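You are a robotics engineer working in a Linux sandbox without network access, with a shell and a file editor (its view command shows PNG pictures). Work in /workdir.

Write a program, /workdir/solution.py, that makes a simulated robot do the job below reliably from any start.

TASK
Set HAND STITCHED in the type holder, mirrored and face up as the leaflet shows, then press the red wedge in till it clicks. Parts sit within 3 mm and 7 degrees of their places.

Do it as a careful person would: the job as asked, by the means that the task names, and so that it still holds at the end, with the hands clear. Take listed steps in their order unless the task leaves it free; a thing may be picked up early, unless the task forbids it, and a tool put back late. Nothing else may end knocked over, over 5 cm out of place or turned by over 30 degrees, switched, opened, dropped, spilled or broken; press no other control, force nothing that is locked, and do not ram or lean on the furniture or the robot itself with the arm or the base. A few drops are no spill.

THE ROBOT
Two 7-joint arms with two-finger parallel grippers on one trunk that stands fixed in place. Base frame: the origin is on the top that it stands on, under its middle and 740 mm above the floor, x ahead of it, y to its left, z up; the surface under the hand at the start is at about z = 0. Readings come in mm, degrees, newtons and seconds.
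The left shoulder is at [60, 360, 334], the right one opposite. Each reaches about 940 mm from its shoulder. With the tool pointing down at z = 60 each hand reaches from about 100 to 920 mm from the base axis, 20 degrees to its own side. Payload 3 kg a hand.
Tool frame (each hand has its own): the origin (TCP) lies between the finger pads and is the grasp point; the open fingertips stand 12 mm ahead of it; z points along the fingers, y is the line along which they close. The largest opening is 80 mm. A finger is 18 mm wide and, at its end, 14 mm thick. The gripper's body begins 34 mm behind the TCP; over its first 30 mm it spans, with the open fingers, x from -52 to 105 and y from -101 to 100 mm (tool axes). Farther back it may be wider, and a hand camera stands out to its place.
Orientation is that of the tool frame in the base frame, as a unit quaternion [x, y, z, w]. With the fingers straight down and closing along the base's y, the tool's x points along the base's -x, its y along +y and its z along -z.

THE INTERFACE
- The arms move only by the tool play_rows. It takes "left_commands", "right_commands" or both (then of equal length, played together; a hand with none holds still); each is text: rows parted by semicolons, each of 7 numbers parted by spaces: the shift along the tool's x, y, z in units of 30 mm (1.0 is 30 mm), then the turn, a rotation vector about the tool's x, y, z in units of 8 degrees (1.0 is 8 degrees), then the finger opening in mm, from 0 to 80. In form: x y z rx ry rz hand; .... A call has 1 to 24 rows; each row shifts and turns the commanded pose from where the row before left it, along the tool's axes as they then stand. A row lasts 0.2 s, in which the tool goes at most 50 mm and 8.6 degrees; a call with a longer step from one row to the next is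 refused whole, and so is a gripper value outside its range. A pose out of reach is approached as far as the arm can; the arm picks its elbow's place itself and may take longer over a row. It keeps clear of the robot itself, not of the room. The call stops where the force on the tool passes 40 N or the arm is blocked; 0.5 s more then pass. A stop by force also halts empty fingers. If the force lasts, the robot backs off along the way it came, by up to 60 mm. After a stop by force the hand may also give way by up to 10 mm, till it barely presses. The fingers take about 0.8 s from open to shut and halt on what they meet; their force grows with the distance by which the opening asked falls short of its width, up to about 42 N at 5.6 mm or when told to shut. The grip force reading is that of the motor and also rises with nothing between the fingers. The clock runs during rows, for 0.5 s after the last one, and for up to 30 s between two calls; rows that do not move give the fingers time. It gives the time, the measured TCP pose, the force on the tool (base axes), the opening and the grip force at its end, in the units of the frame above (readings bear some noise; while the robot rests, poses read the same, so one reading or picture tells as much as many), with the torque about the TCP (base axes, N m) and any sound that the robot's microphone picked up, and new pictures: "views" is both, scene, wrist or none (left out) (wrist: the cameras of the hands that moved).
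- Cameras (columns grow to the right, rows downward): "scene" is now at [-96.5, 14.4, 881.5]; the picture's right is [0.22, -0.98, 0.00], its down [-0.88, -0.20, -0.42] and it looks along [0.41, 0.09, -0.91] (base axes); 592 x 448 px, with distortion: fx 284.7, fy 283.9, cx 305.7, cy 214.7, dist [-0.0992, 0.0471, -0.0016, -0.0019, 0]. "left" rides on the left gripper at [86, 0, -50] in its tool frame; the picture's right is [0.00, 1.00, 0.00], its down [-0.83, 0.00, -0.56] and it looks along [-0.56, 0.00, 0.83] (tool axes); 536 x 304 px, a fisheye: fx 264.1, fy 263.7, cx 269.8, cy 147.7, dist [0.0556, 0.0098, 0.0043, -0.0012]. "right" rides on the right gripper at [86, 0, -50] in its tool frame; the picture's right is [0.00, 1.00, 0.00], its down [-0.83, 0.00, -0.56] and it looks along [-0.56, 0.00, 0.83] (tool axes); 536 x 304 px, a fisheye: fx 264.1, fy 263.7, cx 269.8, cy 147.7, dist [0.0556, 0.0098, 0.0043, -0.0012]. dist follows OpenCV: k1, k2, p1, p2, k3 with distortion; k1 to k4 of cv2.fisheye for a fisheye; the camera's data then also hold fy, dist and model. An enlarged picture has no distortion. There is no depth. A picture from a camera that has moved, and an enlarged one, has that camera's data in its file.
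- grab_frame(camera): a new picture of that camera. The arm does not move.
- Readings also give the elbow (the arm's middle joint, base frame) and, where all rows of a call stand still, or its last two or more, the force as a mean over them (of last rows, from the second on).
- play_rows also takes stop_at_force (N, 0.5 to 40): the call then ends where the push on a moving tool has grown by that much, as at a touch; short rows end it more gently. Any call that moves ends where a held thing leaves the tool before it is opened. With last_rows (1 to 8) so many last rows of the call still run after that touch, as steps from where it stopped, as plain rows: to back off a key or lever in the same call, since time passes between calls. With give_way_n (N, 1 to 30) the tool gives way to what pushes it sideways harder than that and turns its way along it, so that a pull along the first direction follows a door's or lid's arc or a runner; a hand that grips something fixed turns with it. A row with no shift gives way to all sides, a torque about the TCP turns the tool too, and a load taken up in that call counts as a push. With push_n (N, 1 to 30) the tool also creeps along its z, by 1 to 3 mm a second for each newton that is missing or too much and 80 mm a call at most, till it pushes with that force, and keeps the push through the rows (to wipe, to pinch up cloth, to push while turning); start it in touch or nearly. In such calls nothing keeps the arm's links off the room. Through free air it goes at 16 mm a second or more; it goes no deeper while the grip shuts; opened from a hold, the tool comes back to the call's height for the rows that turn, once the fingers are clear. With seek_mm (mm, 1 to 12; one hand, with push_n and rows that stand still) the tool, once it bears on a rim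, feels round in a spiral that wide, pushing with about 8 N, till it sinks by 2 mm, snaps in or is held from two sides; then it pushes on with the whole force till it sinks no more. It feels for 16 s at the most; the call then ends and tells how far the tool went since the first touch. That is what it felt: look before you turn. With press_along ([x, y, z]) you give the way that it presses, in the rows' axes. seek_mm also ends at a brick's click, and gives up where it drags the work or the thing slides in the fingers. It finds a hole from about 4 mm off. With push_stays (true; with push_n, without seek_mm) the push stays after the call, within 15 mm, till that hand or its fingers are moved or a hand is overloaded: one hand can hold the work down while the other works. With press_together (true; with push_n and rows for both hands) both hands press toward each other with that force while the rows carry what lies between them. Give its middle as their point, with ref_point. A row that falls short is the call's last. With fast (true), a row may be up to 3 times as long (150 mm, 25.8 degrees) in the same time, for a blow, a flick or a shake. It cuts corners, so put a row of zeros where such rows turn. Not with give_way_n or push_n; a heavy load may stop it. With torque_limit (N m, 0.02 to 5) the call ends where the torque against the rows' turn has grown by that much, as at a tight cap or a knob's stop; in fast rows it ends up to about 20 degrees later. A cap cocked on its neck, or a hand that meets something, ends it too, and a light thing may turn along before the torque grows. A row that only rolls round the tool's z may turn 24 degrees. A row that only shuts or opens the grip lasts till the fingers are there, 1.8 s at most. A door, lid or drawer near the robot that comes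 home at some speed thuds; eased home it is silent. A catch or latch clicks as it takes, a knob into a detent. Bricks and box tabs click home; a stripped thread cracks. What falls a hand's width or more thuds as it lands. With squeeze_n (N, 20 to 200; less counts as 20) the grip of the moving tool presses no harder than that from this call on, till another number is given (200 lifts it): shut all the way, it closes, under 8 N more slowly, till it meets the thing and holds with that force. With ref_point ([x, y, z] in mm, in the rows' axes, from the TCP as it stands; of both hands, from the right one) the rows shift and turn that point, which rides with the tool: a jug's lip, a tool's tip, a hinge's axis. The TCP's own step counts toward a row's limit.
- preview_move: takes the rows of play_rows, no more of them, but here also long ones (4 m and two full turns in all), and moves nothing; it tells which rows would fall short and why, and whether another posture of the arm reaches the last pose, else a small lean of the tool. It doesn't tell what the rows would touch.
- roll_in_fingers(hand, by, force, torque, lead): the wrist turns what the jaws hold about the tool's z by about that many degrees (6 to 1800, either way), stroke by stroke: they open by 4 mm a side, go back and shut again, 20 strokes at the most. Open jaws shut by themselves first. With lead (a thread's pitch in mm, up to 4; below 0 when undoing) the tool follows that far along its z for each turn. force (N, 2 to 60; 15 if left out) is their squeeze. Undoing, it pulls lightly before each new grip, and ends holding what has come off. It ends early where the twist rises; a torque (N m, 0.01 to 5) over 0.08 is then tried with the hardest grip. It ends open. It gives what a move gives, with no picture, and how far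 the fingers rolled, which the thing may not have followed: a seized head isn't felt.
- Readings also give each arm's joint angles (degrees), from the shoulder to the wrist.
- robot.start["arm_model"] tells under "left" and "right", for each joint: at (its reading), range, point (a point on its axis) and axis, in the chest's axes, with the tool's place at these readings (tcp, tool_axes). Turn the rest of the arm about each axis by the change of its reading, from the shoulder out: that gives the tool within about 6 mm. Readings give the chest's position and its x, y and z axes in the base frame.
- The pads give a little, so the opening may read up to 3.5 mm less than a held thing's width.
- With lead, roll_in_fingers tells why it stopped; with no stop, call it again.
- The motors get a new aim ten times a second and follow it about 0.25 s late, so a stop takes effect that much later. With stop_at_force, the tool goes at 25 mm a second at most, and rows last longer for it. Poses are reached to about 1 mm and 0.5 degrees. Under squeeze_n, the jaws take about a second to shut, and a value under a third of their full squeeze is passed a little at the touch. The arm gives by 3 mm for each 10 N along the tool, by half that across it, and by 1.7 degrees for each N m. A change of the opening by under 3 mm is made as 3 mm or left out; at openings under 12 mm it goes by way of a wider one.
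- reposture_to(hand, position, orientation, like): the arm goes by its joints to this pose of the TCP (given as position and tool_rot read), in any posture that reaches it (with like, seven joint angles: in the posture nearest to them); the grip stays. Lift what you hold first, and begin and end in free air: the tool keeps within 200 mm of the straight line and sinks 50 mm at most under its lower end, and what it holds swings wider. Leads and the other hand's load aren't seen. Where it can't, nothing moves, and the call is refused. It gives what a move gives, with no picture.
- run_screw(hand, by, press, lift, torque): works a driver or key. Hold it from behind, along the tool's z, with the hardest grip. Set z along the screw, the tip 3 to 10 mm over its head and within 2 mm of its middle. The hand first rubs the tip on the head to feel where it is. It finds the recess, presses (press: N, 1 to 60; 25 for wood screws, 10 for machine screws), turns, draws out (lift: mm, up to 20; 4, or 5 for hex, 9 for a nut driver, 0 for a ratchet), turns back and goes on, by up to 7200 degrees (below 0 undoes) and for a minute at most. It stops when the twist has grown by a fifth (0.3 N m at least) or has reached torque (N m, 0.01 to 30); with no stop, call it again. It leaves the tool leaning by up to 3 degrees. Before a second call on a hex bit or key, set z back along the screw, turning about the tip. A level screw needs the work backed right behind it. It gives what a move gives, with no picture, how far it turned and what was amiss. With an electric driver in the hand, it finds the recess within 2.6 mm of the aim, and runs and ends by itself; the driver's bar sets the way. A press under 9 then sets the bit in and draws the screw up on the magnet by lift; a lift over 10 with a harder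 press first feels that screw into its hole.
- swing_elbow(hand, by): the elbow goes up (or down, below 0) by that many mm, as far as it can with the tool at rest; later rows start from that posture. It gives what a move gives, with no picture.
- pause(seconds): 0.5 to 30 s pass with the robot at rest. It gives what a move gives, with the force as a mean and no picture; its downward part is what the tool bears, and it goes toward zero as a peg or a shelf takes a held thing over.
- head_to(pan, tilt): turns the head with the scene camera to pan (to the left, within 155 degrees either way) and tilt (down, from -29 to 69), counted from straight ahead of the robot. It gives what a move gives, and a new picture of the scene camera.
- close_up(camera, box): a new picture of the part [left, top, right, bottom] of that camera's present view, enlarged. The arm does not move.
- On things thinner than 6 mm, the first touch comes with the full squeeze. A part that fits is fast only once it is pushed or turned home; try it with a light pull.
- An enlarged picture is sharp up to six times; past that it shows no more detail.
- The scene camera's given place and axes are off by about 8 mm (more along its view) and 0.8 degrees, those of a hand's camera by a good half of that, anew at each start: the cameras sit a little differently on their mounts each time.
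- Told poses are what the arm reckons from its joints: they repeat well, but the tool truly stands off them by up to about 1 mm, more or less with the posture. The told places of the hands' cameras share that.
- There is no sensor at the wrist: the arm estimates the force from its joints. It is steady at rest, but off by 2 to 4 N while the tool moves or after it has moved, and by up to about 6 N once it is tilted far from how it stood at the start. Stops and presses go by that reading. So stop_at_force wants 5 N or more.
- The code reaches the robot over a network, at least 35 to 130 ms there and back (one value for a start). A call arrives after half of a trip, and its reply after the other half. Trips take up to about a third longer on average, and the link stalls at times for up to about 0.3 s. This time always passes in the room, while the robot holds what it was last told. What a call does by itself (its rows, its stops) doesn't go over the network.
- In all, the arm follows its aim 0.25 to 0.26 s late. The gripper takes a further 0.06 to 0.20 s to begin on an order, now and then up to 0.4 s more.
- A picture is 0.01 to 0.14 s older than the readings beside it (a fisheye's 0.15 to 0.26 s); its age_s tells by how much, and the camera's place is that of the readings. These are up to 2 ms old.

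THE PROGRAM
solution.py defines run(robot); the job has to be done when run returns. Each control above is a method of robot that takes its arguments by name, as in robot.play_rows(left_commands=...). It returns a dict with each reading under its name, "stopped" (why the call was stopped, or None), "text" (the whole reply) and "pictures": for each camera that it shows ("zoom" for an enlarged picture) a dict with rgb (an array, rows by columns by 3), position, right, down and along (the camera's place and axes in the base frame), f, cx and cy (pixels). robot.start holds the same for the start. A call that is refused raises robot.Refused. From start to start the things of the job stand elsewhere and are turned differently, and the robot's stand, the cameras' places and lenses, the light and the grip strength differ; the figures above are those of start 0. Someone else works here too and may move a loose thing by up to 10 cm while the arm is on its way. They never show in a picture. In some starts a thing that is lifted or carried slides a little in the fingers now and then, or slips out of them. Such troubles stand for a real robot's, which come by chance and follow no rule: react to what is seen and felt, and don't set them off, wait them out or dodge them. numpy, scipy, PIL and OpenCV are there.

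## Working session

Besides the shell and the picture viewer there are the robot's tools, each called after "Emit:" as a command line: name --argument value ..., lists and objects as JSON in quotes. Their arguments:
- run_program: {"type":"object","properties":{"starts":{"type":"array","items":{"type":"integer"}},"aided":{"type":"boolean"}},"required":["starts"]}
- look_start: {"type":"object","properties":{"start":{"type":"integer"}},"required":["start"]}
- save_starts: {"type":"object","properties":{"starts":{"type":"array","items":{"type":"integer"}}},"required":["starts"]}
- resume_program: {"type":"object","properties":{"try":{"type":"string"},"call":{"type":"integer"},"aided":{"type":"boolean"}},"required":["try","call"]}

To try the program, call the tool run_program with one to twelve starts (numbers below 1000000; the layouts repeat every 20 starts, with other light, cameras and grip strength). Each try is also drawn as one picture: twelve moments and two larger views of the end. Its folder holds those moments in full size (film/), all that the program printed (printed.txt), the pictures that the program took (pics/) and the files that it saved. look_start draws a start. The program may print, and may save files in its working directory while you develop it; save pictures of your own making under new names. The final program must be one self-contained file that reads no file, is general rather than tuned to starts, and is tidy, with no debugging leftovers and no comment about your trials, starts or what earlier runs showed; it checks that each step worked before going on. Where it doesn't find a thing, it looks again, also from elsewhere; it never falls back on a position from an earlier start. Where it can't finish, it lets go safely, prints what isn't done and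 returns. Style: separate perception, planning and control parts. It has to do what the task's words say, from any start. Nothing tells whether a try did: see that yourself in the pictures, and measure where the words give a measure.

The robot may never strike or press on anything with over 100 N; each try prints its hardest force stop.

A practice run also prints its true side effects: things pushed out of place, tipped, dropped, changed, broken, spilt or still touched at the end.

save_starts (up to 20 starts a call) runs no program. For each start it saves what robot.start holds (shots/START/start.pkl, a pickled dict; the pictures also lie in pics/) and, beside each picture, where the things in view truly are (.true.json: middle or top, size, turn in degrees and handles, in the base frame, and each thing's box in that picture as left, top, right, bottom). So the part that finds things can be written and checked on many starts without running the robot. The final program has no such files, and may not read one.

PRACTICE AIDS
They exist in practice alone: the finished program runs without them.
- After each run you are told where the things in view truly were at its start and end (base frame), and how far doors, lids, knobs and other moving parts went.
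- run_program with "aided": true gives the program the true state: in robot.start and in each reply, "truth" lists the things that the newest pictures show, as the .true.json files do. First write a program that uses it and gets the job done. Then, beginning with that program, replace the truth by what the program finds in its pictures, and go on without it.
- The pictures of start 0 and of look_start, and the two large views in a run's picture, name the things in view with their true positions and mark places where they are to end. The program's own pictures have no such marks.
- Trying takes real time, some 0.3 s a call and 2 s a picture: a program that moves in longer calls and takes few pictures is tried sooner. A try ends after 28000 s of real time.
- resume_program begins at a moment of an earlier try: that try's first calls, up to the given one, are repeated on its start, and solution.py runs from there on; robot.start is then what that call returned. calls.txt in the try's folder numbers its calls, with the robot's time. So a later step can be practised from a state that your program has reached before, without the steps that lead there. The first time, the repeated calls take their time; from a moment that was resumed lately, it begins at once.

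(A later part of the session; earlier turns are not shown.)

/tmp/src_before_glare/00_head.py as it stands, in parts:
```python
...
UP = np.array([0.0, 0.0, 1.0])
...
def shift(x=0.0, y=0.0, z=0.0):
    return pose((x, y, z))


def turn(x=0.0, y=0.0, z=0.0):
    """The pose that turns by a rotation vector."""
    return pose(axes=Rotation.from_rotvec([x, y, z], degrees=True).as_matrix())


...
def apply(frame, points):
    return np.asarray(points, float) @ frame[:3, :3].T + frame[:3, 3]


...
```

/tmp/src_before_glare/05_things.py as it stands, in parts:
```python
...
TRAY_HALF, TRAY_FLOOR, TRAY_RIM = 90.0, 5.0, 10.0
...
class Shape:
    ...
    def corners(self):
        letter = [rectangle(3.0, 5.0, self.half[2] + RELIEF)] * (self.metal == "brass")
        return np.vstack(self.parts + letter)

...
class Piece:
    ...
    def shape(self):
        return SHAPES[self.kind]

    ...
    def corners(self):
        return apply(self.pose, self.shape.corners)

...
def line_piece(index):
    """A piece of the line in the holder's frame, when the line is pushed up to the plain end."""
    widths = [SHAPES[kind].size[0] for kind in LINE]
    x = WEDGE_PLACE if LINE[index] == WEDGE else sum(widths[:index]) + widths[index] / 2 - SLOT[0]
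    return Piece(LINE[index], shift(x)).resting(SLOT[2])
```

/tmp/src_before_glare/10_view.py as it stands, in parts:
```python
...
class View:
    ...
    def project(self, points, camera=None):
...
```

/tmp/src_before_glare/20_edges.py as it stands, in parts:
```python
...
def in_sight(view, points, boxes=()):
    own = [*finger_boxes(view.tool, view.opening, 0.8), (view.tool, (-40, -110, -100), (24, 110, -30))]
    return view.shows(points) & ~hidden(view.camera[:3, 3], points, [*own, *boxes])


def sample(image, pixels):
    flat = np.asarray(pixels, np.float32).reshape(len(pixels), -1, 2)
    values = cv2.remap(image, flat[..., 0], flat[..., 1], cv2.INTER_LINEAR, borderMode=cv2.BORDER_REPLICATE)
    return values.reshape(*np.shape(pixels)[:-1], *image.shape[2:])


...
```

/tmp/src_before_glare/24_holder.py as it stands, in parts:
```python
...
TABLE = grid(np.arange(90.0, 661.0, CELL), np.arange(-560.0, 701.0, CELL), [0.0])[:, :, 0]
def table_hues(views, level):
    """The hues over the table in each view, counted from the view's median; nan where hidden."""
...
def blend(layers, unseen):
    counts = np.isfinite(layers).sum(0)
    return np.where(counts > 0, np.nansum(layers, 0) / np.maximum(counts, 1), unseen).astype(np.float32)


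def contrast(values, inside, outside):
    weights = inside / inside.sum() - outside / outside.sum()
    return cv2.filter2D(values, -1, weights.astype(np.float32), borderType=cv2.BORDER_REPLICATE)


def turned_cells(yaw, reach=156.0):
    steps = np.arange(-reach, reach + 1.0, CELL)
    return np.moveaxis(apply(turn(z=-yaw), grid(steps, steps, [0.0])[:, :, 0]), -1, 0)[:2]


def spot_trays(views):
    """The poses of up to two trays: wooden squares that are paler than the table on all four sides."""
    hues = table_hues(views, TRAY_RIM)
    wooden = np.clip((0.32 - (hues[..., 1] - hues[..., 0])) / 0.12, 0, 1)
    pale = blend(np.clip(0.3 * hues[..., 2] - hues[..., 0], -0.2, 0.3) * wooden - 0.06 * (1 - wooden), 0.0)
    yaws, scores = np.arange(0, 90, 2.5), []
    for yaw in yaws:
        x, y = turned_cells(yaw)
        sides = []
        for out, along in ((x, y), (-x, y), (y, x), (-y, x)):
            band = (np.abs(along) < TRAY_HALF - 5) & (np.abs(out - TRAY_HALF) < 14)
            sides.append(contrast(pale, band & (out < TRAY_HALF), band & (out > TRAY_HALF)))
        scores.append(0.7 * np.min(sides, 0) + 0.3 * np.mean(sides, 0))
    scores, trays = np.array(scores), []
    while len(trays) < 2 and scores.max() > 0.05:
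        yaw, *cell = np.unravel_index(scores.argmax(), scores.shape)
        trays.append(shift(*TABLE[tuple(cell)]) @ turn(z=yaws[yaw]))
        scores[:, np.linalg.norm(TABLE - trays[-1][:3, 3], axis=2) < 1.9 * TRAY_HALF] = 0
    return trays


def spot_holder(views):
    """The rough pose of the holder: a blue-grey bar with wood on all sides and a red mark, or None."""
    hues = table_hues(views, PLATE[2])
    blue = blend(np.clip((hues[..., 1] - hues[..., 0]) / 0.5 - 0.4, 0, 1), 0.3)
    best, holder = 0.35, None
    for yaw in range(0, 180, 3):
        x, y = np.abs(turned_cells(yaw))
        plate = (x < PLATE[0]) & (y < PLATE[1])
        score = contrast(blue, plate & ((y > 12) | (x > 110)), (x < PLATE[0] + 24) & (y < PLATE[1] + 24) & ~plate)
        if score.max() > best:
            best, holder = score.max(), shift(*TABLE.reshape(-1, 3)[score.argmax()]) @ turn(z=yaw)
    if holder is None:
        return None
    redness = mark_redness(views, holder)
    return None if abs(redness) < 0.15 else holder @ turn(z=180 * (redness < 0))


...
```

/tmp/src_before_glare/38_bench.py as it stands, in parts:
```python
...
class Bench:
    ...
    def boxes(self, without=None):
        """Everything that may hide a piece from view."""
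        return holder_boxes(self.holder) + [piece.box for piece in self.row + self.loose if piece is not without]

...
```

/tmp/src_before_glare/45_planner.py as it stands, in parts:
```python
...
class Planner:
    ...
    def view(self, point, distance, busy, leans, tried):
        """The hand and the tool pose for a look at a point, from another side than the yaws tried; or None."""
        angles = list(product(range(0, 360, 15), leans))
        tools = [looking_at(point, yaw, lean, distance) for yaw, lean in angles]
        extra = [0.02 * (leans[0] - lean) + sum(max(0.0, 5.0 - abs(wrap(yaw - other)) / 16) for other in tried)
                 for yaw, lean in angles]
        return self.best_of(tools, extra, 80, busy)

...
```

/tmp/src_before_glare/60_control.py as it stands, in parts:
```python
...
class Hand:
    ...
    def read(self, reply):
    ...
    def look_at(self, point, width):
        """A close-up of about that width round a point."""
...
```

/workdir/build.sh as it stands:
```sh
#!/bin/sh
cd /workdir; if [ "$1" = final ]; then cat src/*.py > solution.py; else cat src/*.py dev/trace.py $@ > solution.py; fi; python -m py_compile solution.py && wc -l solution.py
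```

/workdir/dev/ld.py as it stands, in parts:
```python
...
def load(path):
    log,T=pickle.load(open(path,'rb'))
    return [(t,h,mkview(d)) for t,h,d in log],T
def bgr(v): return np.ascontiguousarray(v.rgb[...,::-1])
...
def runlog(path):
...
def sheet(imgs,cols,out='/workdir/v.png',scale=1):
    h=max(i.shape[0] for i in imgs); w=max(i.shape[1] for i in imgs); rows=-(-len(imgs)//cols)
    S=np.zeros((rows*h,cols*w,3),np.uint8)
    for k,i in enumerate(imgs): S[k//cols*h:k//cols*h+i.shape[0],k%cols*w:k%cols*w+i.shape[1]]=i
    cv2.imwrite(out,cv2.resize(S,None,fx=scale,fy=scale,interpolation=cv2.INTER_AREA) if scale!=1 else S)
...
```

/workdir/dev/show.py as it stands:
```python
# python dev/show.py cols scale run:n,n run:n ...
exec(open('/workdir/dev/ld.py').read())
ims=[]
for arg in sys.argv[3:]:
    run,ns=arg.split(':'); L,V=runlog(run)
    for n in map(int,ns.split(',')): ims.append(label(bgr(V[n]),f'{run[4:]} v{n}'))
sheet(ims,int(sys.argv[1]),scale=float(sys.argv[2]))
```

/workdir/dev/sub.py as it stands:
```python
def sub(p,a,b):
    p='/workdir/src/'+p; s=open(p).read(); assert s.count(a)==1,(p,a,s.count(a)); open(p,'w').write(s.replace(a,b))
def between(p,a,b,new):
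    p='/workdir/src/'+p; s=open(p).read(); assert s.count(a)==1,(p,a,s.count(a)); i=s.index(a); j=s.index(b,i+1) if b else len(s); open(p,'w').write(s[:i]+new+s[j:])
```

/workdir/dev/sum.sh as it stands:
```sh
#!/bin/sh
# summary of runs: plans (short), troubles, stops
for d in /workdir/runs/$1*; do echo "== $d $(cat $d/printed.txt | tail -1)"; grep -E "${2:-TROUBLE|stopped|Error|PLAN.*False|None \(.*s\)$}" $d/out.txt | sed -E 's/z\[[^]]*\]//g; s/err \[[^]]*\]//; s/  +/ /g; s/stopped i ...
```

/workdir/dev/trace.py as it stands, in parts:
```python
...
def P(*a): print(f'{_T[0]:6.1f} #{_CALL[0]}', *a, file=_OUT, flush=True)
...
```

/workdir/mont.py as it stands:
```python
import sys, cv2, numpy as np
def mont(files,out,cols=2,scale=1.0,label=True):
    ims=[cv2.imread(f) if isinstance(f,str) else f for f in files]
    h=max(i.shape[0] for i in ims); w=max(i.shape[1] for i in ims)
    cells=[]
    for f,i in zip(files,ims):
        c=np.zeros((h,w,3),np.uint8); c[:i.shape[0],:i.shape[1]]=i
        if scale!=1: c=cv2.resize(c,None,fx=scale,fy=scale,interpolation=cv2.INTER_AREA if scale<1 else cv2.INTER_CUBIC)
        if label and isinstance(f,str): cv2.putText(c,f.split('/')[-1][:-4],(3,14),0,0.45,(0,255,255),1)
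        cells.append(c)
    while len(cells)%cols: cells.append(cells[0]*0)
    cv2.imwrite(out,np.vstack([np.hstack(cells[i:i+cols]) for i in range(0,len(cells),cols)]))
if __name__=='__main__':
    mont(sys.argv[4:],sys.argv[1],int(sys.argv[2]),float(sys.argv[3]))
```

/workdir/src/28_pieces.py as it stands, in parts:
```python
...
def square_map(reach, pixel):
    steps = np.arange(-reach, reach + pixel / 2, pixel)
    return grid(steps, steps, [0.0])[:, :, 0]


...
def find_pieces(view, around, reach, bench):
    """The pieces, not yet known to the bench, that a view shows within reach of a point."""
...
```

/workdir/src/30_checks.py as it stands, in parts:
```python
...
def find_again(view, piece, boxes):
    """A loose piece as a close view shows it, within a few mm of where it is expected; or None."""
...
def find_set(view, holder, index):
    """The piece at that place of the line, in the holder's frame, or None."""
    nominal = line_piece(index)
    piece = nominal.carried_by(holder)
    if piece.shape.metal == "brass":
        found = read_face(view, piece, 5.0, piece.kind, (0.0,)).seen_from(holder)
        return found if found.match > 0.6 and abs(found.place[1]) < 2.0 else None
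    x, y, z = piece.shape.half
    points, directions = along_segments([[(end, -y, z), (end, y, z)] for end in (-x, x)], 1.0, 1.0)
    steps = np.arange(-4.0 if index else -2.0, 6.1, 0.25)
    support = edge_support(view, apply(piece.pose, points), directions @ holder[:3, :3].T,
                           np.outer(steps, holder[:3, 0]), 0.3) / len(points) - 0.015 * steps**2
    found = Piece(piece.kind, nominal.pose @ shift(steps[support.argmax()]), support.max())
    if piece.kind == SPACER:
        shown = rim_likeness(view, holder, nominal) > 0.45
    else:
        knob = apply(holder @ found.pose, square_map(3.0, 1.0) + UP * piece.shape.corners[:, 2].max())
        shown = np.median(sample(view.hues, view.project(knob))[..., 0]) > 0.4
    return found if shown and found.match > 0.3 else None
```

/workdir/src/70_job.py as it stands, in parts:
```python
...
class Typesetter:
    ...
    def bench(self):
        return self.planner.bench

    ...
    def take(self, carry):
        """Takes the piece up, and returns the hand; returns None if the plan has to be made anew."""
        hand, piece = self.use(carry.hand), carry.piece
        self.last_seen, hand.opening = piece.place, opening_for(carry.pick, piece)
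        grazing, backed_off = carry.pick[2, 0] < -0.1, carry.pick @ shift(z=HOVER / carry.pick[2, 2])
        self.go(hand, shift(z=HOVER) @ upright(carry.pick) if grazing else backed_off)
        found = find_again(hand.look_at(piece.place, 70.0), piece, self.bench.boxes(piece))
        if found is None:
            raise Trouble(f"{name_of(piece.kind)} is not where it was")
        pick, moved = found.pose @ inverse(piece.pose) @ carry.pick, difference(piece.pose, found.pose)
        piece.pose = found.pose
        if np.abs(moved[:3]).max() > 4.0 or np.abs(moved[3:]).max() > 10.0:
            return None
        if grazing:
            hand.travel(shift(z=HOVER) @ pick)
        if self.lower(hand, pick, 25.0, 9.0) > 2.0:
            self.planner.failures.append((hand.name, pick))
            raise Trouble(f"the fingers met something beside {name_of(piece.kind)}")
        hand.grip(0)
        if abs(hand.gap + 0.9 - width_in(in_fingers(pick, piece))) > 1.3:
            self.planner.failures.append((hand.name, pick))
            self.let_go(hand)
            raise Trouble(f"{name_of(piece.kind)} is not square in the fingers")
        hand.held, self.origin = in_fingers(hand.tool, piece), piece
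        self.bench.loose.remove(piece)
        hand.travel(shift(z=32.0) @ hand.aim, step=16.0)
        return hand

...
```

View /workdir/v.png

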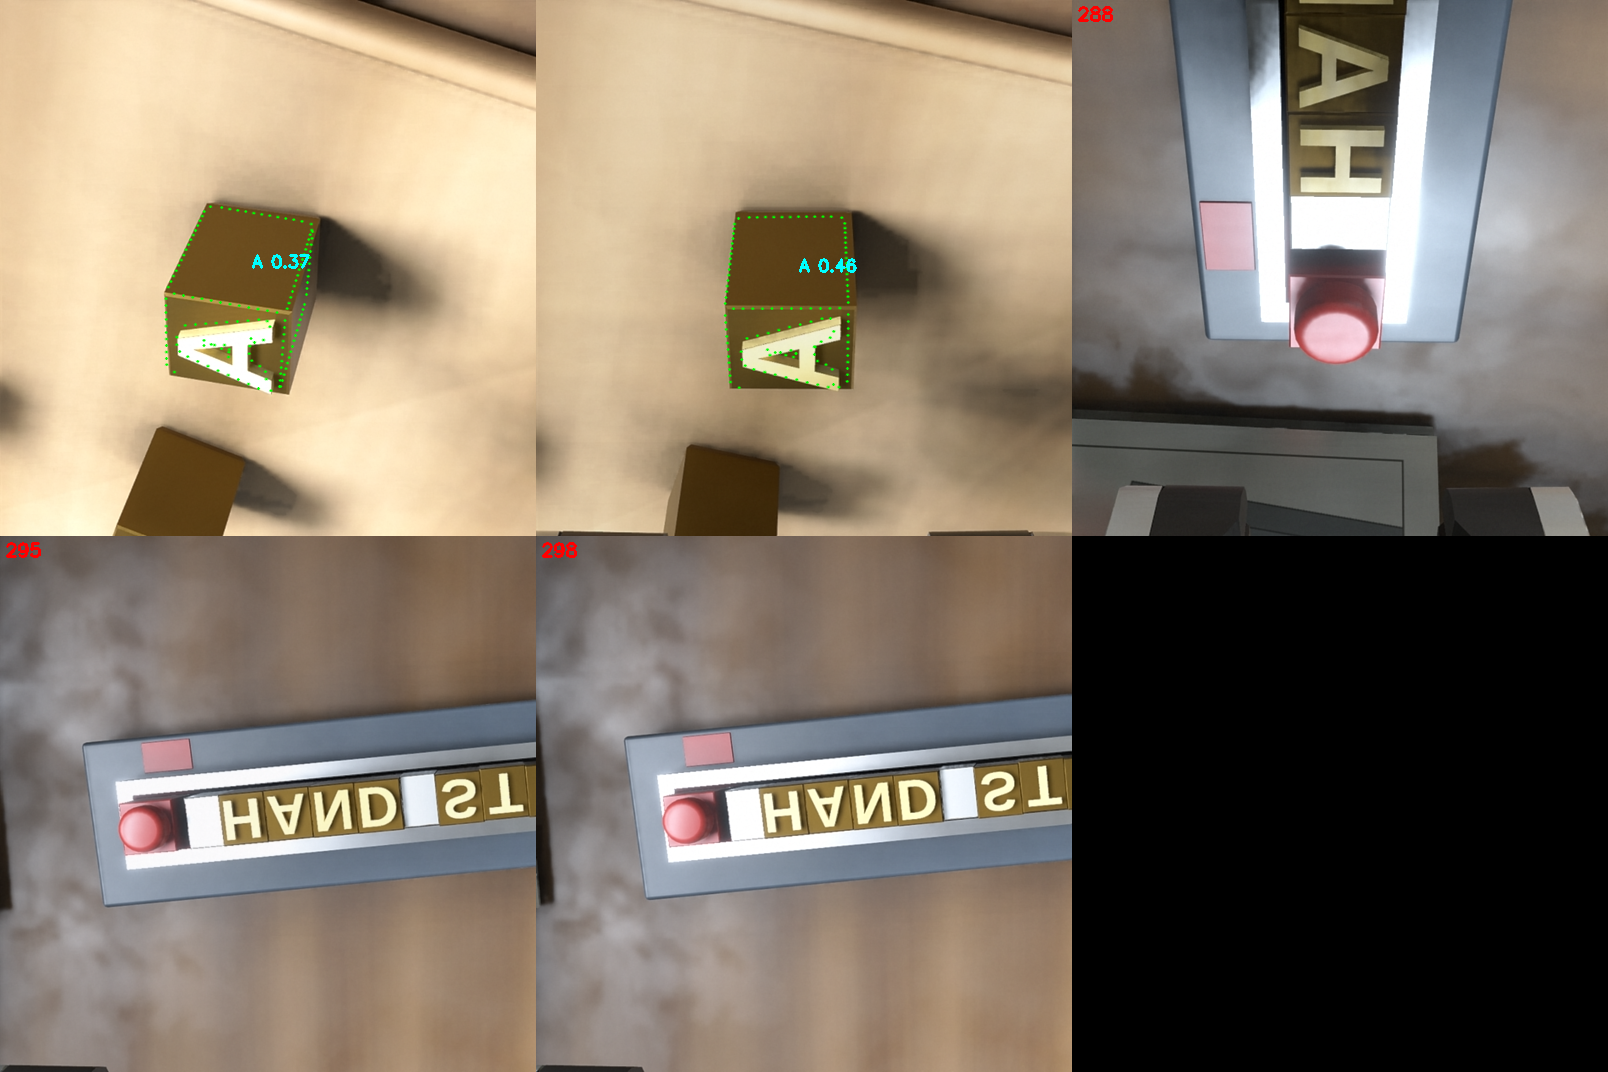

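```bash
cd /workdir && grep "spot_trays" runs/022_start123/out.txt | cut -c1-220; tail -22 runs/022_start123/out.txt | grep -v "move\|repost" | cut -c1-200; for d in runs/019* runs/021* runs/022*; do grep spot_trays $d/out.txt | sed -E 's/.*=> //' | awk -v d=$d '{n=gsub(/l0.0|l-0.0/,""); if(n<2) print d, $0}'; done
```

```text
  27.6 #27    spot_trays (v4, v5, v6, v7, v8)  => ([[303. 325.   0.] h-0.0 l0.0], [[ 285. -218.    0.] h5.0 l0.0]) (0.7s)
 223.3 #141    spot_trays (v32, v33, v34, v35, v36)  => ([[303. 325.   0.] h-0.0 l0.0], [[ 288. -218.    0.] h7.5 l0.0]) (0.8s)
 291.4 #182    spot_trays (v42, v43, v44, v45, v46)  => ([[303. 325.   0.] h-0.0 l0.0], [[ 288. -218.    0.] h5.0 l0.0]) (0.8s)
 471.1 #274    spot_trays (v64, v65, v66, v67, v68)  => ([[306. 325.   0.] h-0.0 l0.0], [[ 288. -218.    0.] h7.5 l0.0]) (0.7s)
 579.0 #342    spot_trays (v81, v82, v83, v84, v85)  => ([[303. 325.   0.] h-0.0 l0.0], [[ 288. -218.    0.] h7.5 l0.0]) (0.7s)
 653.0 #389    spot_trays (v93, v94, v95, v96, v97)  => ([[306. 325.   0.] h-0.0 l0.0], [[ 288. -218.    0.] h7.5 l0.0]) (0.8s)
 724.1 #436    spot_trays (v105, v106, v107, v108, v109)  => ([[303. 325.   0.] h-0.0 l0.0], [[ 285. -218.    0.] h5.0 l0.0]) (0.8s)
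 797.0 #483    spot_trays (v117, v118, v119, v120, v121)  => ([[306. 325.   0.] h-0.0 l0.0], [[ 288. -218.    0.] h7.5 l0.0]) (0.8s)
 857.2 #523    spot_trays (v127, v128, v129, v130, v131)  => ([[303. 325.   0.] h-0.0 l0.0], [[ 285. -218.    0.] h5.0 l0.0]) (0.8s)
 934.6 #571    spot_trays (v139, v140, v141, v142, v143)  => ([[303. 325.   0.] h-0.0 l0.0], [[ 285. -218.    0.] h5.0 l0.0]) (0.8s)
1008.5 #618    spot_trays (v151, v152, v153, v154, v155)  => ([[ 288. -218.    0.] h7.5 l0.0], [[303. 325.   0.] h-0.0 l0.0]) (0.8s)
1246.3 #757    spot_trays (v184, v185, v186, v187, v188)  => ([[ 288. -218.    0.] h7.5 l0.0], [[303. 325.   0.] h-0.0 l0.0]) (0.8s)
1296.9 #790    spot_trays (v193, v194, v195, v196, v197)  => ([[ 288. -218.    0.] h7.5 l0.0], [[303. 325.   0.] h-0.0 l0.0]) (0.8s)
1333.4 #819    spot_trays (v201, v202, v203, v204, v205)  => ([[ 285. -218.    0.] h5.0 l0.0], [[303. 325.   0.] h-0.0 l0.0]) (0.8s)
1381.2 #852    spot_trays (v210, v211, v212, v213, v214)  => ([[ 288. -218.    0.] h7.5 l0.0], [[303. 325.   0.] h-0.0 l0.0]) (0.8s)
1530.0 #936    spot_trays (v230, v231, v232, v233, v234)  => ([[ 288. -218.    0.] h7.5 l0.0], [[399. 328.   0.] h-0.0 l0.0]) (0.7s)
1605.5 #980    spot_trays (v243, v244, v245, v246, v247)  => ([[ 288. -218.    0.] h7.5 l0.0], [[402. 325.   0.] h-0.0 l0.0]) (0.8s)
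1661.8 #1017    spot_trays (v253, v254, v255, v256, v257)  => ([[ 288. -218.    0.] h7.5 l0.0], [[399. 325.   0.] h-0.0 l0.0]) (0.9s)
1887.4 #1142    spot_trays (v289, v290, v291, v292, v293)  => ([[ 285. -218.    0.] h7.5 l0.0], [[303. 325.   0.] h-0.0 l0.0]) (0.8s)
1928.8 #1168    find_set v297 1 nominal -89.0 => <D [-89.    0.   26.7] h-0.0 z[ 0.  0. 10.] m0.94> (0.0s)
1928.8 #1168    find_set v297 2 nominal -75.0 => <E [-75.    0.   26.7] h-0.0 z[ 0.  0. 10.] m0.94> (0.0s)
1928.8 #1168    find_set v297 3 nominal -61.0 => <H [-61.    0.   26.7] h-0.0 z[ 0.  0. 10.] m0.96> (0.0s)
1928.8 #1168    find_set v297 4 nominal -47.0 => <C [-47.    0.   26.7] h-0.0 z[ 0.  0. 10.] m0.93> (0.0s)
1928.8 #1168    find_set v297 5 nominal -33.0 => <T [-33.    0.5  26.7] h-0.0 z[ 0.  0. 10.] m0.96> (0.0s)
1928.8 #1168    find_set v297 6 nominal -21.5 => <I [-21.5   0.   26.7] h-0.0 z[ 0.  0. 10.] m0.96> (0.0s)
1928.8 #1168    find_set v297 7 nominal -10.0 => <T [-10.    0.   26.7] h-0.0 z[ 0.  0. 10.] m0.96> (0.0s)
1928.8 #1168    find_set v298 8 nominal 4.0 => <S [ 4.   0.5 26.7] h-0.0 z[ 0.  0. 10.] m0.94> (0.0s)
1928.8 #1168    find_set v298 9 nominal 16.5 => <_ [16.   0.  25.9] h-0.0 z[ 0.  0. 10.] m0.94> (0.0s)
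1928.8 #1168    find_set v298 10 nominal 29.0 => <D [29.   0.5 26.7] h-0.0 z[ 0.  0. 10.] m0.93> (0.0s)
1928.8 #1168    find_set v298 11 nominal 43.0 => <N [43.   0.5 26.7] h-0.0 z[ 0.  0. 10.] m0.90> (0.0s)
1928.8 #1168    find_set v298 12 nominal 57.0 => <A [57.   0.  26.7] h-0.0 z[ 0.  0. 10.] m0.88> (0.0s)
1928.8 #1168    find_set v298 13 nominal 71.0 => <H [71.   0.5 26.7] h-0.0 z[ 0.  0. 10.] m0.91> (0.0s)
1928.8 #1168    find_set v298 14 nominal 83.5 => <_ [83.2  0.  25.9] h-0.0 z[ 0.  0. 10.] m0.94> (0.0s)
1928.8 #1168    find_set v298 15 nominal 99.3 => None (0.0s)
1935.9 #1172    find_set v299 15 nominal 99.3 => <# [99.3  0.  27. ] h-0.0 z[ 0.  0. 10.] m0.82> (0.0s)
1940.0 #1174 END
```

```bash
cd /workdir && cat > /tmp/t.py <<'EOF'
exec(open('/workdir/dev/ld.py').read())
L,V=runlog('022_start123')
views=[a[0] for n,a,res in L if n=='spot_trays' and a[0][0].n==230][0]
hues = table_hues(views, TRAY_RIM)
wooden = np.clip((0.32 - (hues[..., 1] - hues[..., 0])) / 0.12, 0, 1)
pale = blend(np.clip(0.3 * hues[..., 2] - hues[..., 0], -0.2, 0.3) * wooden - 0.06 * (1 - wooden), 0.0)
def show(a): return cv2.resize(np.ascontiguousarray(a[::-1,::-1]),None,fx=1.5,fy=1.5)
ims=[show(sample(bgr(v),v.project(TABLE+UP*10))*in_sight(v,TABLE+UP*10)[...,None]) for v in views]
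ims.append(show(cv2.cvtColor(np.uint8(np.clip((pale+.2)*500,0,255)),cv2.COLOR_GRAY2BGR)))
sheet(ims,2)
EOF
python /tmp/t.py
```

```text
(no output)
```

View /workdir/v.png

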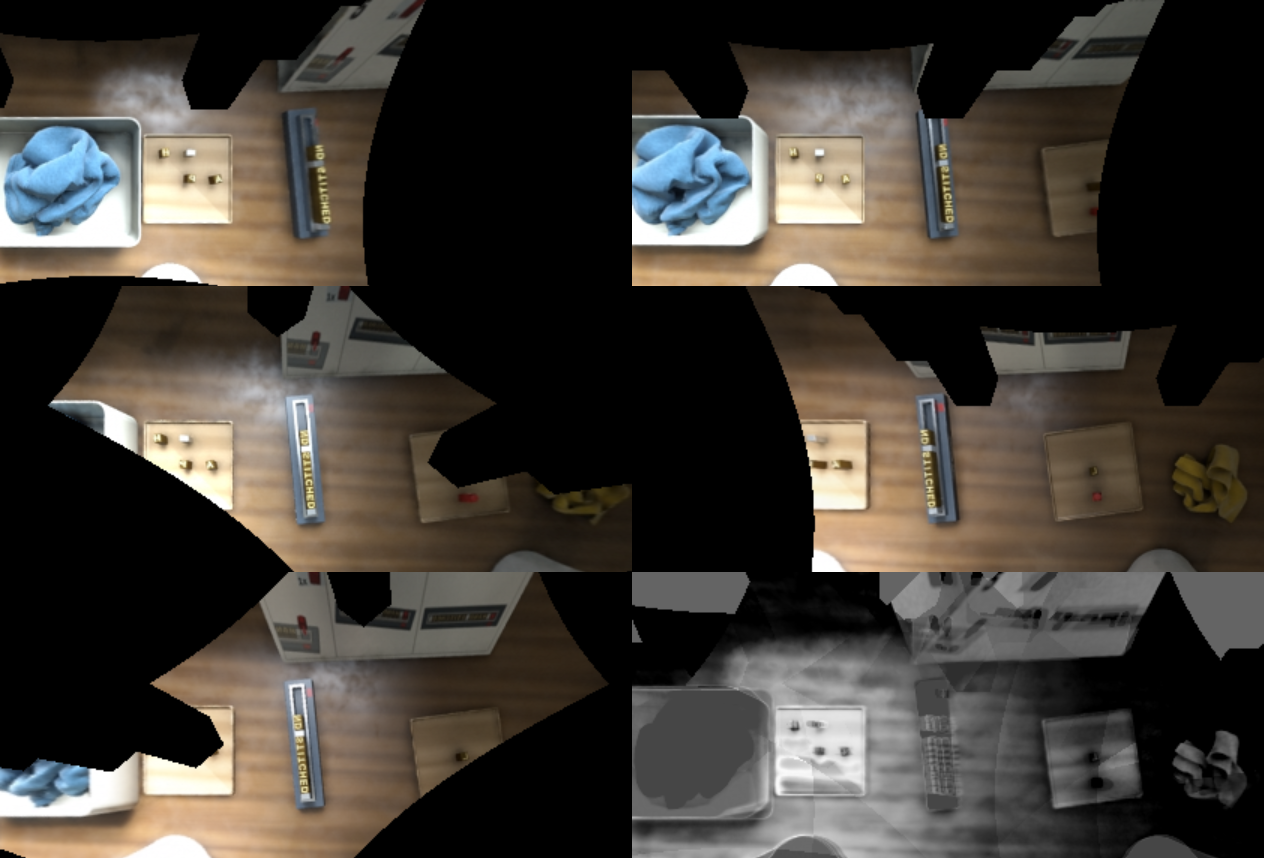

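```bash
cd /workdir && cat > dev/t_tray.py <<'EOF'
exec(open('/workdir/dev/ld.py').read())
import os
from multiprocessing import Pool
f='/tmp/trays.pkl'
def grab(r):
    L,V=runlog(r); S=[(a[0],res) for n,a,res in L if n=='spot_trays']; out=[]
    for k,(views,res) in enumerate(S):
        moved=len(res)<2 or max(min(np.linalg.norm((t-u)[:3,3]) for u in S[0][1]) for t in res)>10
        if k in (0,len(S)//2) or moved: out.append((r,k,np.float16(table_hues(views,TRAY_RIM)),S[0][1]))
    return out
if not os.path.exists(f):
    rs=[r.split('/')[-1] for p in ('016','017','018','019','021','022') for r in sorted(glob.glob(f'/workdir/runs/{p}*')) if os.path.exists(r+'/log.pkl')]
    D=[]
    for r in rs:
        try: D+=grab(r)
        except Exception as e: print(r,e)
    pickle.dump(D,open(f,'wb'))
D=pickle.load(open(f,'rb'))
def pale_of(hues):
    wooden = np.clip((0.32 - (hues[..., 1] - hues[..., 0])) / 0.12, 0, 1)
    return np.clip(0.3 * hues[..., 2] - hues[..., 0], -0.2, 0.3) * wooden - 0.06 * (1 - wooden)
yaws=np.arange(0,90,2.5)
def old(hues):
    pale=blend(pale_of(hues),0.); scores=[]
    for yaw in yaws:
        x, y = turned_cells(yaw,141.); sides=[]
        for out, along in ((x, y), (-x, y), (y, x), (-y, x)):
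            band = (np.abs(along) < TRAY_HALF - 5) & (np.abs(out - TRAY_HALF) < 14)
            sides.append(contrast(pale, band & (out < TRAY_HALF), band & (out > TRAY_HALF)))
        scores.append(0.7 * np.min(sides, 0) + 0.3 * np.mean(sides, 0))
    return np.array(scores)
def new(hues,clip=.02,sig=1.0,w=.5,band=4.5):
    pale=cv2.GaussianBlur(blend(pale_of(hues),0.),(0,0),sig); slope=np.dstack(np.gradient(pale)); scores=[]
    for yaw in yaws:
        sides=[]
        for side in yaw+np.arange(0,360,90):
            out,along=turned_cells(side,129.)
            k=np.float32((np.abs(along)<TRAY_HALF-5)&(np.abs(out-TRAY_HALF)<band))
            inward=np.float32(np.clip(-slope@turn(z=side)[:2,0]/clip,-1,1))
            sides.append(cv2.filter2D(inward,-1,k/k.sum(),borderType=cv2.BORDER_CONSTANT))
        scores.append(w*np.min(sides,0)+(1-w)*np.mean(sides,0))
    return np.array(scores)
def ev(a):
    d,fn,kw=a; S=fn(np.float32(d[2]),**kw).max(0); near=[np.linalg.norm(TABLE-t[:3,3],axis=2) for t in d[3]]
    true=[S[n<12].max() for n in near]; far=S[(near[0]>20)&(near[1]>20)]
    return min(true),far.max(),min(t-S[(n>20)&(n<170)].max() for t,n in zip(true,near)),max(n[n<20][S[n<20].argmax()] for n in near)
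if __name__=='__main__':
    print(len(D)); cv2.setNumThreads(1)
    for fn,kw in eval(sys.argv[1]):
        with Pool(2) as P: R=np.array(P.map(ev,[(d,fn,kw) for d in D]))
        ratio=R[:,0]/R[:,1]
        print(fn.__name__,kw,'true',np.percentile(R[:,0],[0,10,50]),'false',np.percentile(R[:,1],[50,90,100]),'ratio',np.percentile(ratio,[0,5,10,50]),'off',np.percentile(R[:,3],[50,100]),D[ratio.argmin()][:2],flush=True)
EOF
OMP_NUM_THREADS=1 timeout 570 python dev/t_tray.py "[(old,{}),(new,{}),(new,dict(clip=.01)),(new,dict(clip=.035)),(new,dict(band=3.)),(new,dict(w=.25))]"
```

```text
53
old {} true [0.05 0.08 0.11] false [0.05 0.07 0.07] ratio [0.87 1.07 1.33 2.06] off [0. 6.] ('022_start123', 16)
new {} true [0.53 0.58 0.85] false [0.5  0.56 0.63] ratio [0.99 1.14 1.26 1.7 ] off [ 3.   12.37] ('022_start121', 0)
new {'clip': 0.01} true [0.6  0.66 0.94] false [0.66 0.73 0.85] ratio [0.84 0.96 1.06 1.36] off [ 4.24 12.37] ('022_start123', 17)
new {'clip': 0.035} true [0.42 0.48 0.73] false [0.36 0.42 0.46] ratio [1.06 1.21 1.31 1.86] off [3. 9.] ('022_start121', 0)
new {'band': 3.0} true [0.55 0.64 0.95] false [0.52 0.58 0.65] ratio [0.94 1.19 1.31 1.76] off [ 4.24 12.37] ('022_start121', 0)
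new {'w': 0.25} true [0.61 0.66 0.89] false [0.54 0.6  0.69] ratio [1.06 1.2  1.27 1.61] off [ 4.24 12.  ] ('022_start121', 0)
```

```bash
cd /workdir && python - <<'EOF'
s=open('dev/t_tray.py').read()
s=s.replace("def ev(a):",'''def grain_score(hues,eps=.03,band=4.5,mid=0.):
    gx,gy=np.gradient(hues[...,2],axis=(1,2))
    g=blend(np.stack([gx*gx-gy*gy,2*gx*gy],-1)/(gx*gx+gy*gy+eps**2)[...,None],0.); scores=[]
    for yaw in yaws:
        x,y=turned_cells(yaw,141.); across=np.float32(g@turn(z=2*yaw)[:2,0]); sides=[]
        for out,along,sign in ((x,y,1),(-x,y,1),(y,x,-1),(-y,x,-1)):
            k=np.float32((np.abs(along)<TRAY_HALF-5)&(np.abs(out-TRAY_HALF-mid)<band))
            sides.append(sign*cv2.filter2D(across,-1,k/k.sum(),borderType=cv2.BORDER_CONSTANT))
        scores.append(.5*np.min(sides,0)+.5*np.mean(sides,0))
    return np.array(scores)
def both(hues,k=.2,**kw): return old(hues)+k*grain_score(hues,**kw)
def prod(hues,**kw): return np.sqrt(old(hues).clip(0)*grain_score(hues,**kw).clip(0))
def ev(a):''')
open('dev/t_tray.py','w').write(s)
EOF
OMP_NUM_THREADS=1 timeout 570 python dev/t_tray.py "[(grain_score,{}),(grain_score,dict(eps=.06)),(grain_score,dict(eps=.015)),(both,{}),(prod,{})]"
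```

```text
53
grain_score {} true [0.54 0.61 0.66] false [0.37 0.44 0.47] ratio [1.38 1.41 1.49 1.8 ] off [3.   9.49] ('018_start2', 2)
grain_score {'eps': 0.06} true [0.44 0.46 0.54] false [0.26 0.31 0.33] ratio [1.5  1.62 1.64 2.12] off [3. 9.] ('022_start121', 0)
grain_score {'eps': 0.015} true [0.58 0.66 0.73] false [0.47 0.52 0.55] ratio [1.26 1.34 1.37 1.53] off [3.   9.49] ('018_start2', 2)
both {} true [0.18 0.2  0.24] false [0.1  0.13 0.14] ratio [1.47 1.67 1.75 2.36] off [3. 6.] ('022_start123', 0)
prod {} true [0.2  0.21 0.27] false [0.11 0.14 0.16] ratio [1.43 1.63 1.73 2.38] off [3. 6.] ('022_start123', 0)
```

```bash
cd /workdir && python - <<'EOF'
exec(open('dev/sub.py').read())
between('24_holder.py','def spot_trays(views):','def spot_holder','''def spot_trays(views):
    """The poses of up to two trays: wooden squares that are paler than the table, and sharply outlined."""
    hues = table_hues(views, TRAY_RIM)
    wooden = np.clip((0.32 - (hues[..., 1] - hues[..., 0])) / 0.12, 0, 1)
    pale = blend(np.clip(0.3 * hues[..., 2] - hues[..., 0], -0.2, 0.3) * wooden - 0.06 * (1 - wooden), 0.0)
    dx, dy = np.gradient(hues[..., 2], axis=(1, 2))
    grain = blend(np.stack([dx**2 - dy**2, 2 * dx * dy], -1) / (dx**2 + dy**2 + 0.06**2)[..., None], 0.0)
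    yaws, scores = np.arange(0, 90, 2.5), []
    for yaw in yaws:
        (x, y), across, sides = turned_cells(yaw), np.float32(grain @ turn(z=2 * yaw)[:2, 0]), []
        for out, along, edges in ((x, y, across), (-x, y, across), (y, x, -across), (-y, x, -across)):
            band = (np.abs(along) < TRAY_HALF - 5) & (np.abs(out - TRAY_HALF) < 14)
            sharp = mean_over(edges, band & (np.abs(out - TRAY_HALF) < 4.5))
            sides.append(contrast(pale, band & (out < TRAY_HALF), band & (out > TRAY_HALF)) + 0.3 * sharp)
        scores.append(np.min(sides, 0) + np.mean(sides, 0))
    scores, trays = np.array(scores), []
    while len(trays) < 2 and scores.max() > 0.28:
        yaw, *cell = np.unravel_index(scores.argmax(), scores.shape)
        trays.append(shift(*TABLE[tuple(cell)]) @ turn(z=yaws[yaw]))
        scores[:, np.linalg.norm(TABLE - trays[-1][:3, 3], axis=2) < 1.9 * TRAY_HALF] = 0
    return trays


''')
between('24_holder.py','def contrast(values','def turned_cells','''def mean_over(values, mask):
    return cv2.filter2D(values, -1, np.float32(mask / mask.sum()), borderType=cv2.BORDER_REPLICATE)


def contrast(values, inside, outside):
    return mean_over(values, inside) - mean_over(values, outside)


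''')
sub('30_checks.py','''        shown = np.median(sample(view.hues, view.project(knob))[..., 0]) > 0.4
''','''        shown = np.median(sample(view.hues, view.project(knob))[..., :2].sum(-1)) > 0.25
''')
EOF
cat > /tmp/t.py <<'EOF'
exec(open('/workdir/dev/t_tray.py').read().split("if __name__")[0])
import inspect
src=open('/workdir/src/24_holder.py').read(); src=src[src.index('def spot_trays'):src.index('def spot_holder')]
src=src.replace('def spot_trays(views)','def mine(hues)').replace('    hues = table_hues(views, TRAY_RIM)\n','').split('    scores, trays =')[0]+'    return np.array(scores)\n'
exec(src)
t=time.time(); mine(np.float32(D[0][2])); print(time.time()-t)
with Pool(2) as P: R=np.array(P.map(ev,[(d,mine,{}) for d in D]))
ratio=R[:,0]/R[:,1]
print('true',np.percentile(R[:,0],[0,10,50]),'false',np.percentile(R[:,1],[50,90,100]),'ratio',np.percentile(ratio,[0,5,10,50]),'off',np.percentile(R[:,3],[50,90,100]))
EOF
OMP_NUM_THREADS=1 timeout 300 python /tmp/t.py
cat > /tmp/t2.py <<'EOF'
exec(open('/workdir/dev/ld.py').read())
for r in sorted(glob.glob('/workdir/runs/019*')+glob.glob('/workdir/runs/022*')):
    r=r.split('/')[-1]; L,V=runlog(r); o=[]
    for n,a,res in L:
        if n=='find_set' and a[2]==15:
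            v,h,i=a; p=line_piece(15); knob=apply(h@p.pose,square_map(3.0,1.0)+UP*p.shape.corners[:,2].max())
            o.append((round(float(np.median(sample(v.hues,v.project(knob))[...,:2].sum(-1))),2),find_set(*a) is not None))
    # where there is no wedge yet
    e=[]
    for n,a,res in L:
        if n=='fit_holder' and len(a[0])==2:
            v=a[0][1]; p=line_piece(15); knob=apply(res[0]@p.pose,square_map(3.0,1.0)+UP*p.shape.corners[:,2].max())
            e.append(round(float(np.median(sample(v.hues,v.project(knob))[...,:2].sum(-1))),2))
    print(r,o,'empty',max(e[:-1] or [0]) if r!='022_start123' else e)
EOF
timeout 250 python /tmp/t2.py
```

```text
1.4974682331085205
true [0.45 0.49 0.58] false [0.25 0.31 0.33] ratio [1.57 1.77 1.81 2.38] off [3. 6. 6.]
019_start101 [] empty 0.02
019_start105 [(0.93, True), (0.97, True)] empty -0.05
019_start108 [(0.45, True), (0.67, True)] empty 0.0
019_start109 [(1.03, True), (1.01, True)] empty -0.0
019_start115 [(0.42, True), (0.96, True)] empty 0.01
019_start118 [(1.0, True), (0.96, True)] empty 0.01
022_start120 [] empty 0.03
022_start121 [(0.95, True), (0.89, True)] empty -0.04
022_start122 [] empty 0.04
022_start123 [(0.24, False), (0.39, True), (0.9, True), (0.37, True), (0.9, True)] empty [0.01, 0.01, 0.02, 0.01, 0.01, 0.02, 0.01, 0.01, 0.02, 0.02, 0.02, 0.01, 0.01, 0.01, 0.01, 0.01, 0.01, 0.01, 0.39, 0.37]
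022_start124 [] empty -0.01
022_start125 [] empty -0.03
022_start126 [] empty -0.02
022_start127 [(0.77, True), (0.68, True)] empty -0.01
022_start128 [] empty 0.02
022_start129 [] empty -0.03
```

```bash
cd /workdir && python - <<'EOF'
exec(open('dev/sub.py').read())
sub('24_holder.py','scores.max() > 0.28','scores.max() > 0.36')
sub('30_checks.py','[..., :2].sum(-1)) > 0.25','[..., :2].sum(-1)) > 0.14')
EOF
grep "find_pieces" runs/022_start123/out.txt | head -4 | sed -E 's/z\[[^]]*\]//g; s/  +/ /g' | cut -c1-600; sed -n '/#121 /p' runs/022_start123/out.txt | cut -c200-500; grep -n "^ *12[01]\b" runs/022_start123/calls.txt | cut -c1-400; python dev/show.py 2 1 022_start123:31
```

```text
 43.9 #36 find_pieces v11 => (<N [253.5 278.1 15.8] h92.4 m0.85>, <D [253.4 377.8 15.8] h-88.2 m0.84>, <D [353.3 278.1 15.8] h-85.9 m0.93>, <P [303.3 328.1 15.8] h-94.1 m0.91>, <A [303.3 278.2 15.8] h-84.4 m0.87>, <T [253.5 328.1 15.8] h-90.1 m0.90>, <H [353.2 378.1 15.8] h-84.4 m0.94>, <_ [353.1 328.2 14.9] h-1.3 m0.91>, <_ [303.3 378. 14.9] h97.0 m0.88>, <_ [236.8 397.2 10.5] h15.5 m0.10>, <_ [228.2 355.2 10.5] h0.0 m0.13>, <_ [228.2 313.4 10.5] h163.9 m0.06>, <_ [228.5 363.9 10.5] h158.1 m0.09>, <_ [227.6 346.2 10.5] h31.7 m0.12>, <_ [228.1 263.7 10.5] h167.0 m0.13>, <_ [224.8 295.5 10.5] h
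 54.6 #40 find_pieces v12 => (<E [ 366.5 -272.3 15.7] h167.7 m0.92>, <S [ 363. -239.6 15.7] h-21.8 m0.89>, <L [ 290.9 -219.4 15.8] h-77.9 m0.85>, <H [ 248.4 -275.6 15.8] h-81.6 m0.86>, <T [ 284.1 -170.1 15.8] h-88.2 m0.86>, <C [ 322. -218.2 15.7] h164.0 m0.83>, <I [ 255.3 -194.2 15.8] h173.2 m0.88>, <# [ 241.5 -226.3 16. ] h1.8 m0.86>, <_ [ 386.5 -182. 5.5] h-0.4 m0.30>, <_ [ 384.2 -161.1 5.5] h67.8 m0.24>, <_ [ 399.1 -179.6 5.5] h22.5 m0.14>, <_ [ 297.8 -268.6 14.9] h102.1 m0.83>, <_ [ 387.5 -191.5 5.5] h7.6 m0.28>, <_ [ 377.7 -147.3 10.5] h98.7 m0.21>, <_ [ 412.5 -195.4 5.5] h120.7 m0.05>) (
 135.2 #85 find_pieces v22 => (<E [388.9 -60.9 10.8] h167.3 m0.73>) (0.4s)
 239.6 #150 find_pieces v39 => (<N [253.5 278.1 15.8] h92.4 m0.86>, <P [303.4 328. 15.8] h-94.7 m0.90>, <D [253.4 377.9 15.8] h-87.9 m0.84>, <A [303.4 278.1 15.8] h-84.4 m0.87>, <T [253.6 328.1 15.8] h-90.1 m0.89>, <H [353.3 378.1 15.8] h95.6 m0.93>, <_ [281. 390.2 10.5] h100.2 m0.04>, <_ [281. 359.8 10.5] h83.1 m0.03>, <_ [353.2 328.1 14.9] h-1.3 m0.92>, <_ [267.6 439.4 5.5] h-0.1 m0.18>, <_ [318.1 439.4 5.5] h0.3 m0.18>, <_ [333.6 439.4 5.5] h0.3 m0.21>, <_ [283.4 439.4 5.5] h0.2 m0.17>) (2.7s)
): the force on the tool changed by as much as was asked; the commanded pose now lies on the row's line, as far along as the tool got 

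120:120 198.5 s close_up
121:121 200.9 s play_rows
```

View /workdir/v.png

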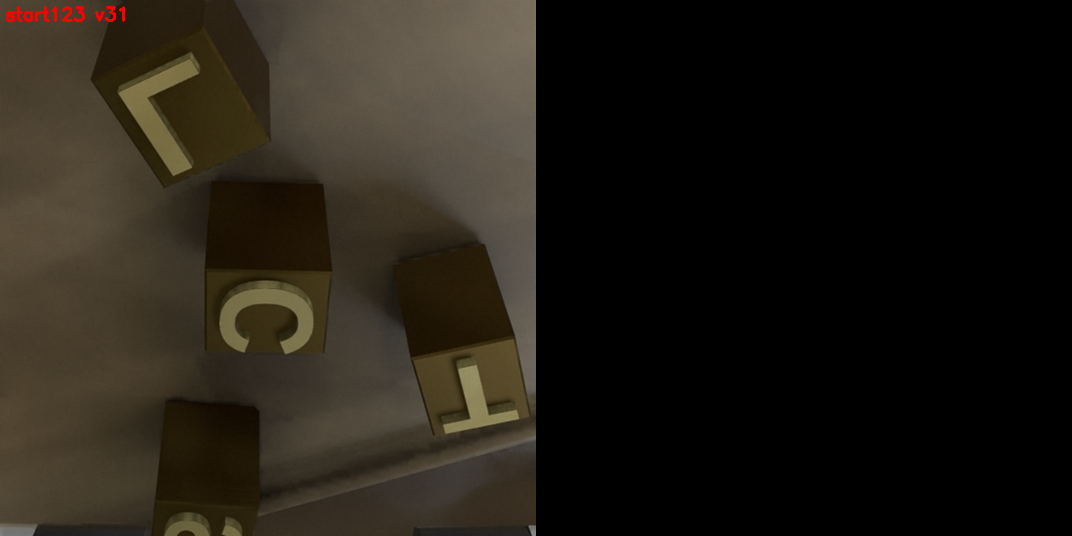

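```bash
cd /workdir && python - <<'EOF'
exec(open('dev/sub.py').read())
sub('70_job.py','''        found = find_again(hand.look_at(piece.place, 70.0), piece, self.bench.boxes(piece))
''','''        view = hand.look_at(piece.place, 90.0)
        found = find_again(view, piece, self.bench.boxes(piece))
''')
sub('70_job.py','''        if np.abs(moved[:3]).max() > 4.0 or np.abs(moved[3:]).max() > 10.0:
''','''        newcomers = list(filter(self.bench.is_plain, find_pieces(view, piece.place, 25.0, self.bench)))
        self.bench.loose += newcomers
        if newcomers or np.abs(moved[:3]).max() > 4.0 or np.abs(moved[3:]).max() > 10.0:
''')
EOF
sh dev/sum.sh 022_start128 "TROUBLE" 150; tail -25 runs/022_start128/out.txt | sed -E 's/z\[[^]]*\]//g; s/err \[[^]]*\]//; s/  +/ /g' | cut -c1-170; cat runs/022_start128/printed.txt
```

```text
== /workdir/runs/022_start128 Not done: the left arm finds no way. 4 of 16 parts were last seen in place; the wedge is not locked.
 150.7 #91 TROUBLE the holder is not where it was
 249.1 #146 TROUBLE the holder is not where it was
 335.2 #194 TROUBLE the type E is not where it was
 435.3 #243 TROUBLE a piece slipped out of the fingers
 677.0 #369 TROUBLE the holder is not where it was
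 778.1 #424 TROUBLE the holder is not where it was
 872.1 #479 TROUBLE the holder is not where it was
 964.5 #531 TROUBLE a piece slipped out of the fingers
1077.5 #598 TROUBLE the holder is not where it was
1182.2 #659 TROUBLE the holder is not where it was
1285.2 #717 TROUBLE the holder is not where it was
1379.7 #773 TROUBLE a piece slipped out of the fingers
1413.5 #799 TROUBLE the left arm finds no way
1390.5 #781 reposture_to None [ 10. -33. 1. 151. 5. 90. 9.]
1391.3 #782 move left [[309.3 295. 313.1] h-0.0 l28.0] 1 F [0.6 0. 1.2] gap 79.9 q [ 10 -33 1 151 5 90 9] 
1393.2 #784 reposture_to None [ 42. -19. 4. 140. 3. 80. 4.]
1394.0 #785 move left [[303.6 97.1 311.4] h-40.0 l20.0] 1 F [1.1 0.7 0.7] gap 79.9 q [ 42 -19 4 140 3 80 4] 
1396.2 #787 reposture_to None [ -1. -38. 1. 120. 0. 98. -1.]
1397.7 #788 reposture_to None [ 9. -27. 17. 146. 18. 88. 17.]
1398.5 #789 move right [[ 309.3 -185. 313.1] h-0.0 l28.0] 1 F [-0.6 -1.5 -1.1] gap 79.7 q [ 9 -27 17 146 18 88 17] 
1400.7 #791 reposture_to None [ 52. -4. 2. 124. 5. 80. 13.]
1401.5 #792 move right [[303.6 12.9 311.4] h40.0 l20.0] 1 F [ 1. -1.8 0.9] gap 79.7 q [ 52 -5 2 124 5 80 13] 
1401.5 #793 spot_holder (v207, v208, v209, v210, v211) => [[297. -23. 0.] h15.0 l0.0] (0.5s)
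1401.5 #793 spot_trays (v207, v208, v209, v210, v211) => ([[ 291. -203. 0.] h-0.0 l0.0], [[288. 295. 0.] h-0.0 l0.0]) (0.8s)
1406.7 #794 reposture_to None [ -1. -38. 0. 120. 0. 97. -0.]
1409.4 #795 reposture_to None [ 61. -0. 6. 137. -26. 65. -37.]
1410.3 #796 move right [[283.2 0.8 212.9] h120.0 l30.0] 3 F [ 1. -1.6 -0.8] gap 79.7 q [ 61 -1 6 137 -26 65 -37] 
1410.3 #798 fit_holder (v212, v213) [[297. -23. 0.] h15.0 l0.0] => ([[295.4 -25.5 0. ] h14.7 l0.0], 0.67) (0.2s)
1410.3 #798 find_set v212 0 nominal -101.5 => <_ [-101. 0. 25.9] h-0.0 m0.91> (0.0s)
1410.3 #798 find_set v212 1 nominal -89.0 => <D [-87.5 0.5 26.8] h0.0 m0.95> (0.0s)
1410.3 #798 find_set v212 2 nominal -75.0 => <E [-73.5 -0. 26.8] h0.0 m0.93> (0.0s)
1410.3 #798 find_set v212 3 nominal -61.0 => <H [-59.5 0.5 26.8] h0.0 m0.96> (0.0s)
1413.5 #799 reposture_to None [ -1. -38. 1. 120. 0. 98. -0.]
1413.5 #799 TROUBLE the left arm finds no way
1414.4 #800 move left [[390. 360.3 560. ] h-0.0 l-0.0] 1 F [ 1.1 -0.7 0. ] gap 79.9 q [ -1 -38 1 120 0 98 0] 
1415.2 #801 move left [[390. 360.1 559.9] h-0.0 l-0.0] 1 F [ 1. -0.7 0.1] gap 79.9 q [ -1 -38 1 120 0 98 0] 
1416.1 #802 reposture_to None [ -1. -38. 1. 120. 0. 98. -0.]
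1416.1 #802 END
Not done: the left arm finds no way. 4 of 16 parts were last seen in place; the wedge is not locked.
```

```bash
cd /workdir && ./build.sh && df -h /workdir | tail -1 && du -sh runs
```

```text
2123 solution.py
/dev/vda        252G  5.6G   76G   7% /
3.6G	runs
```

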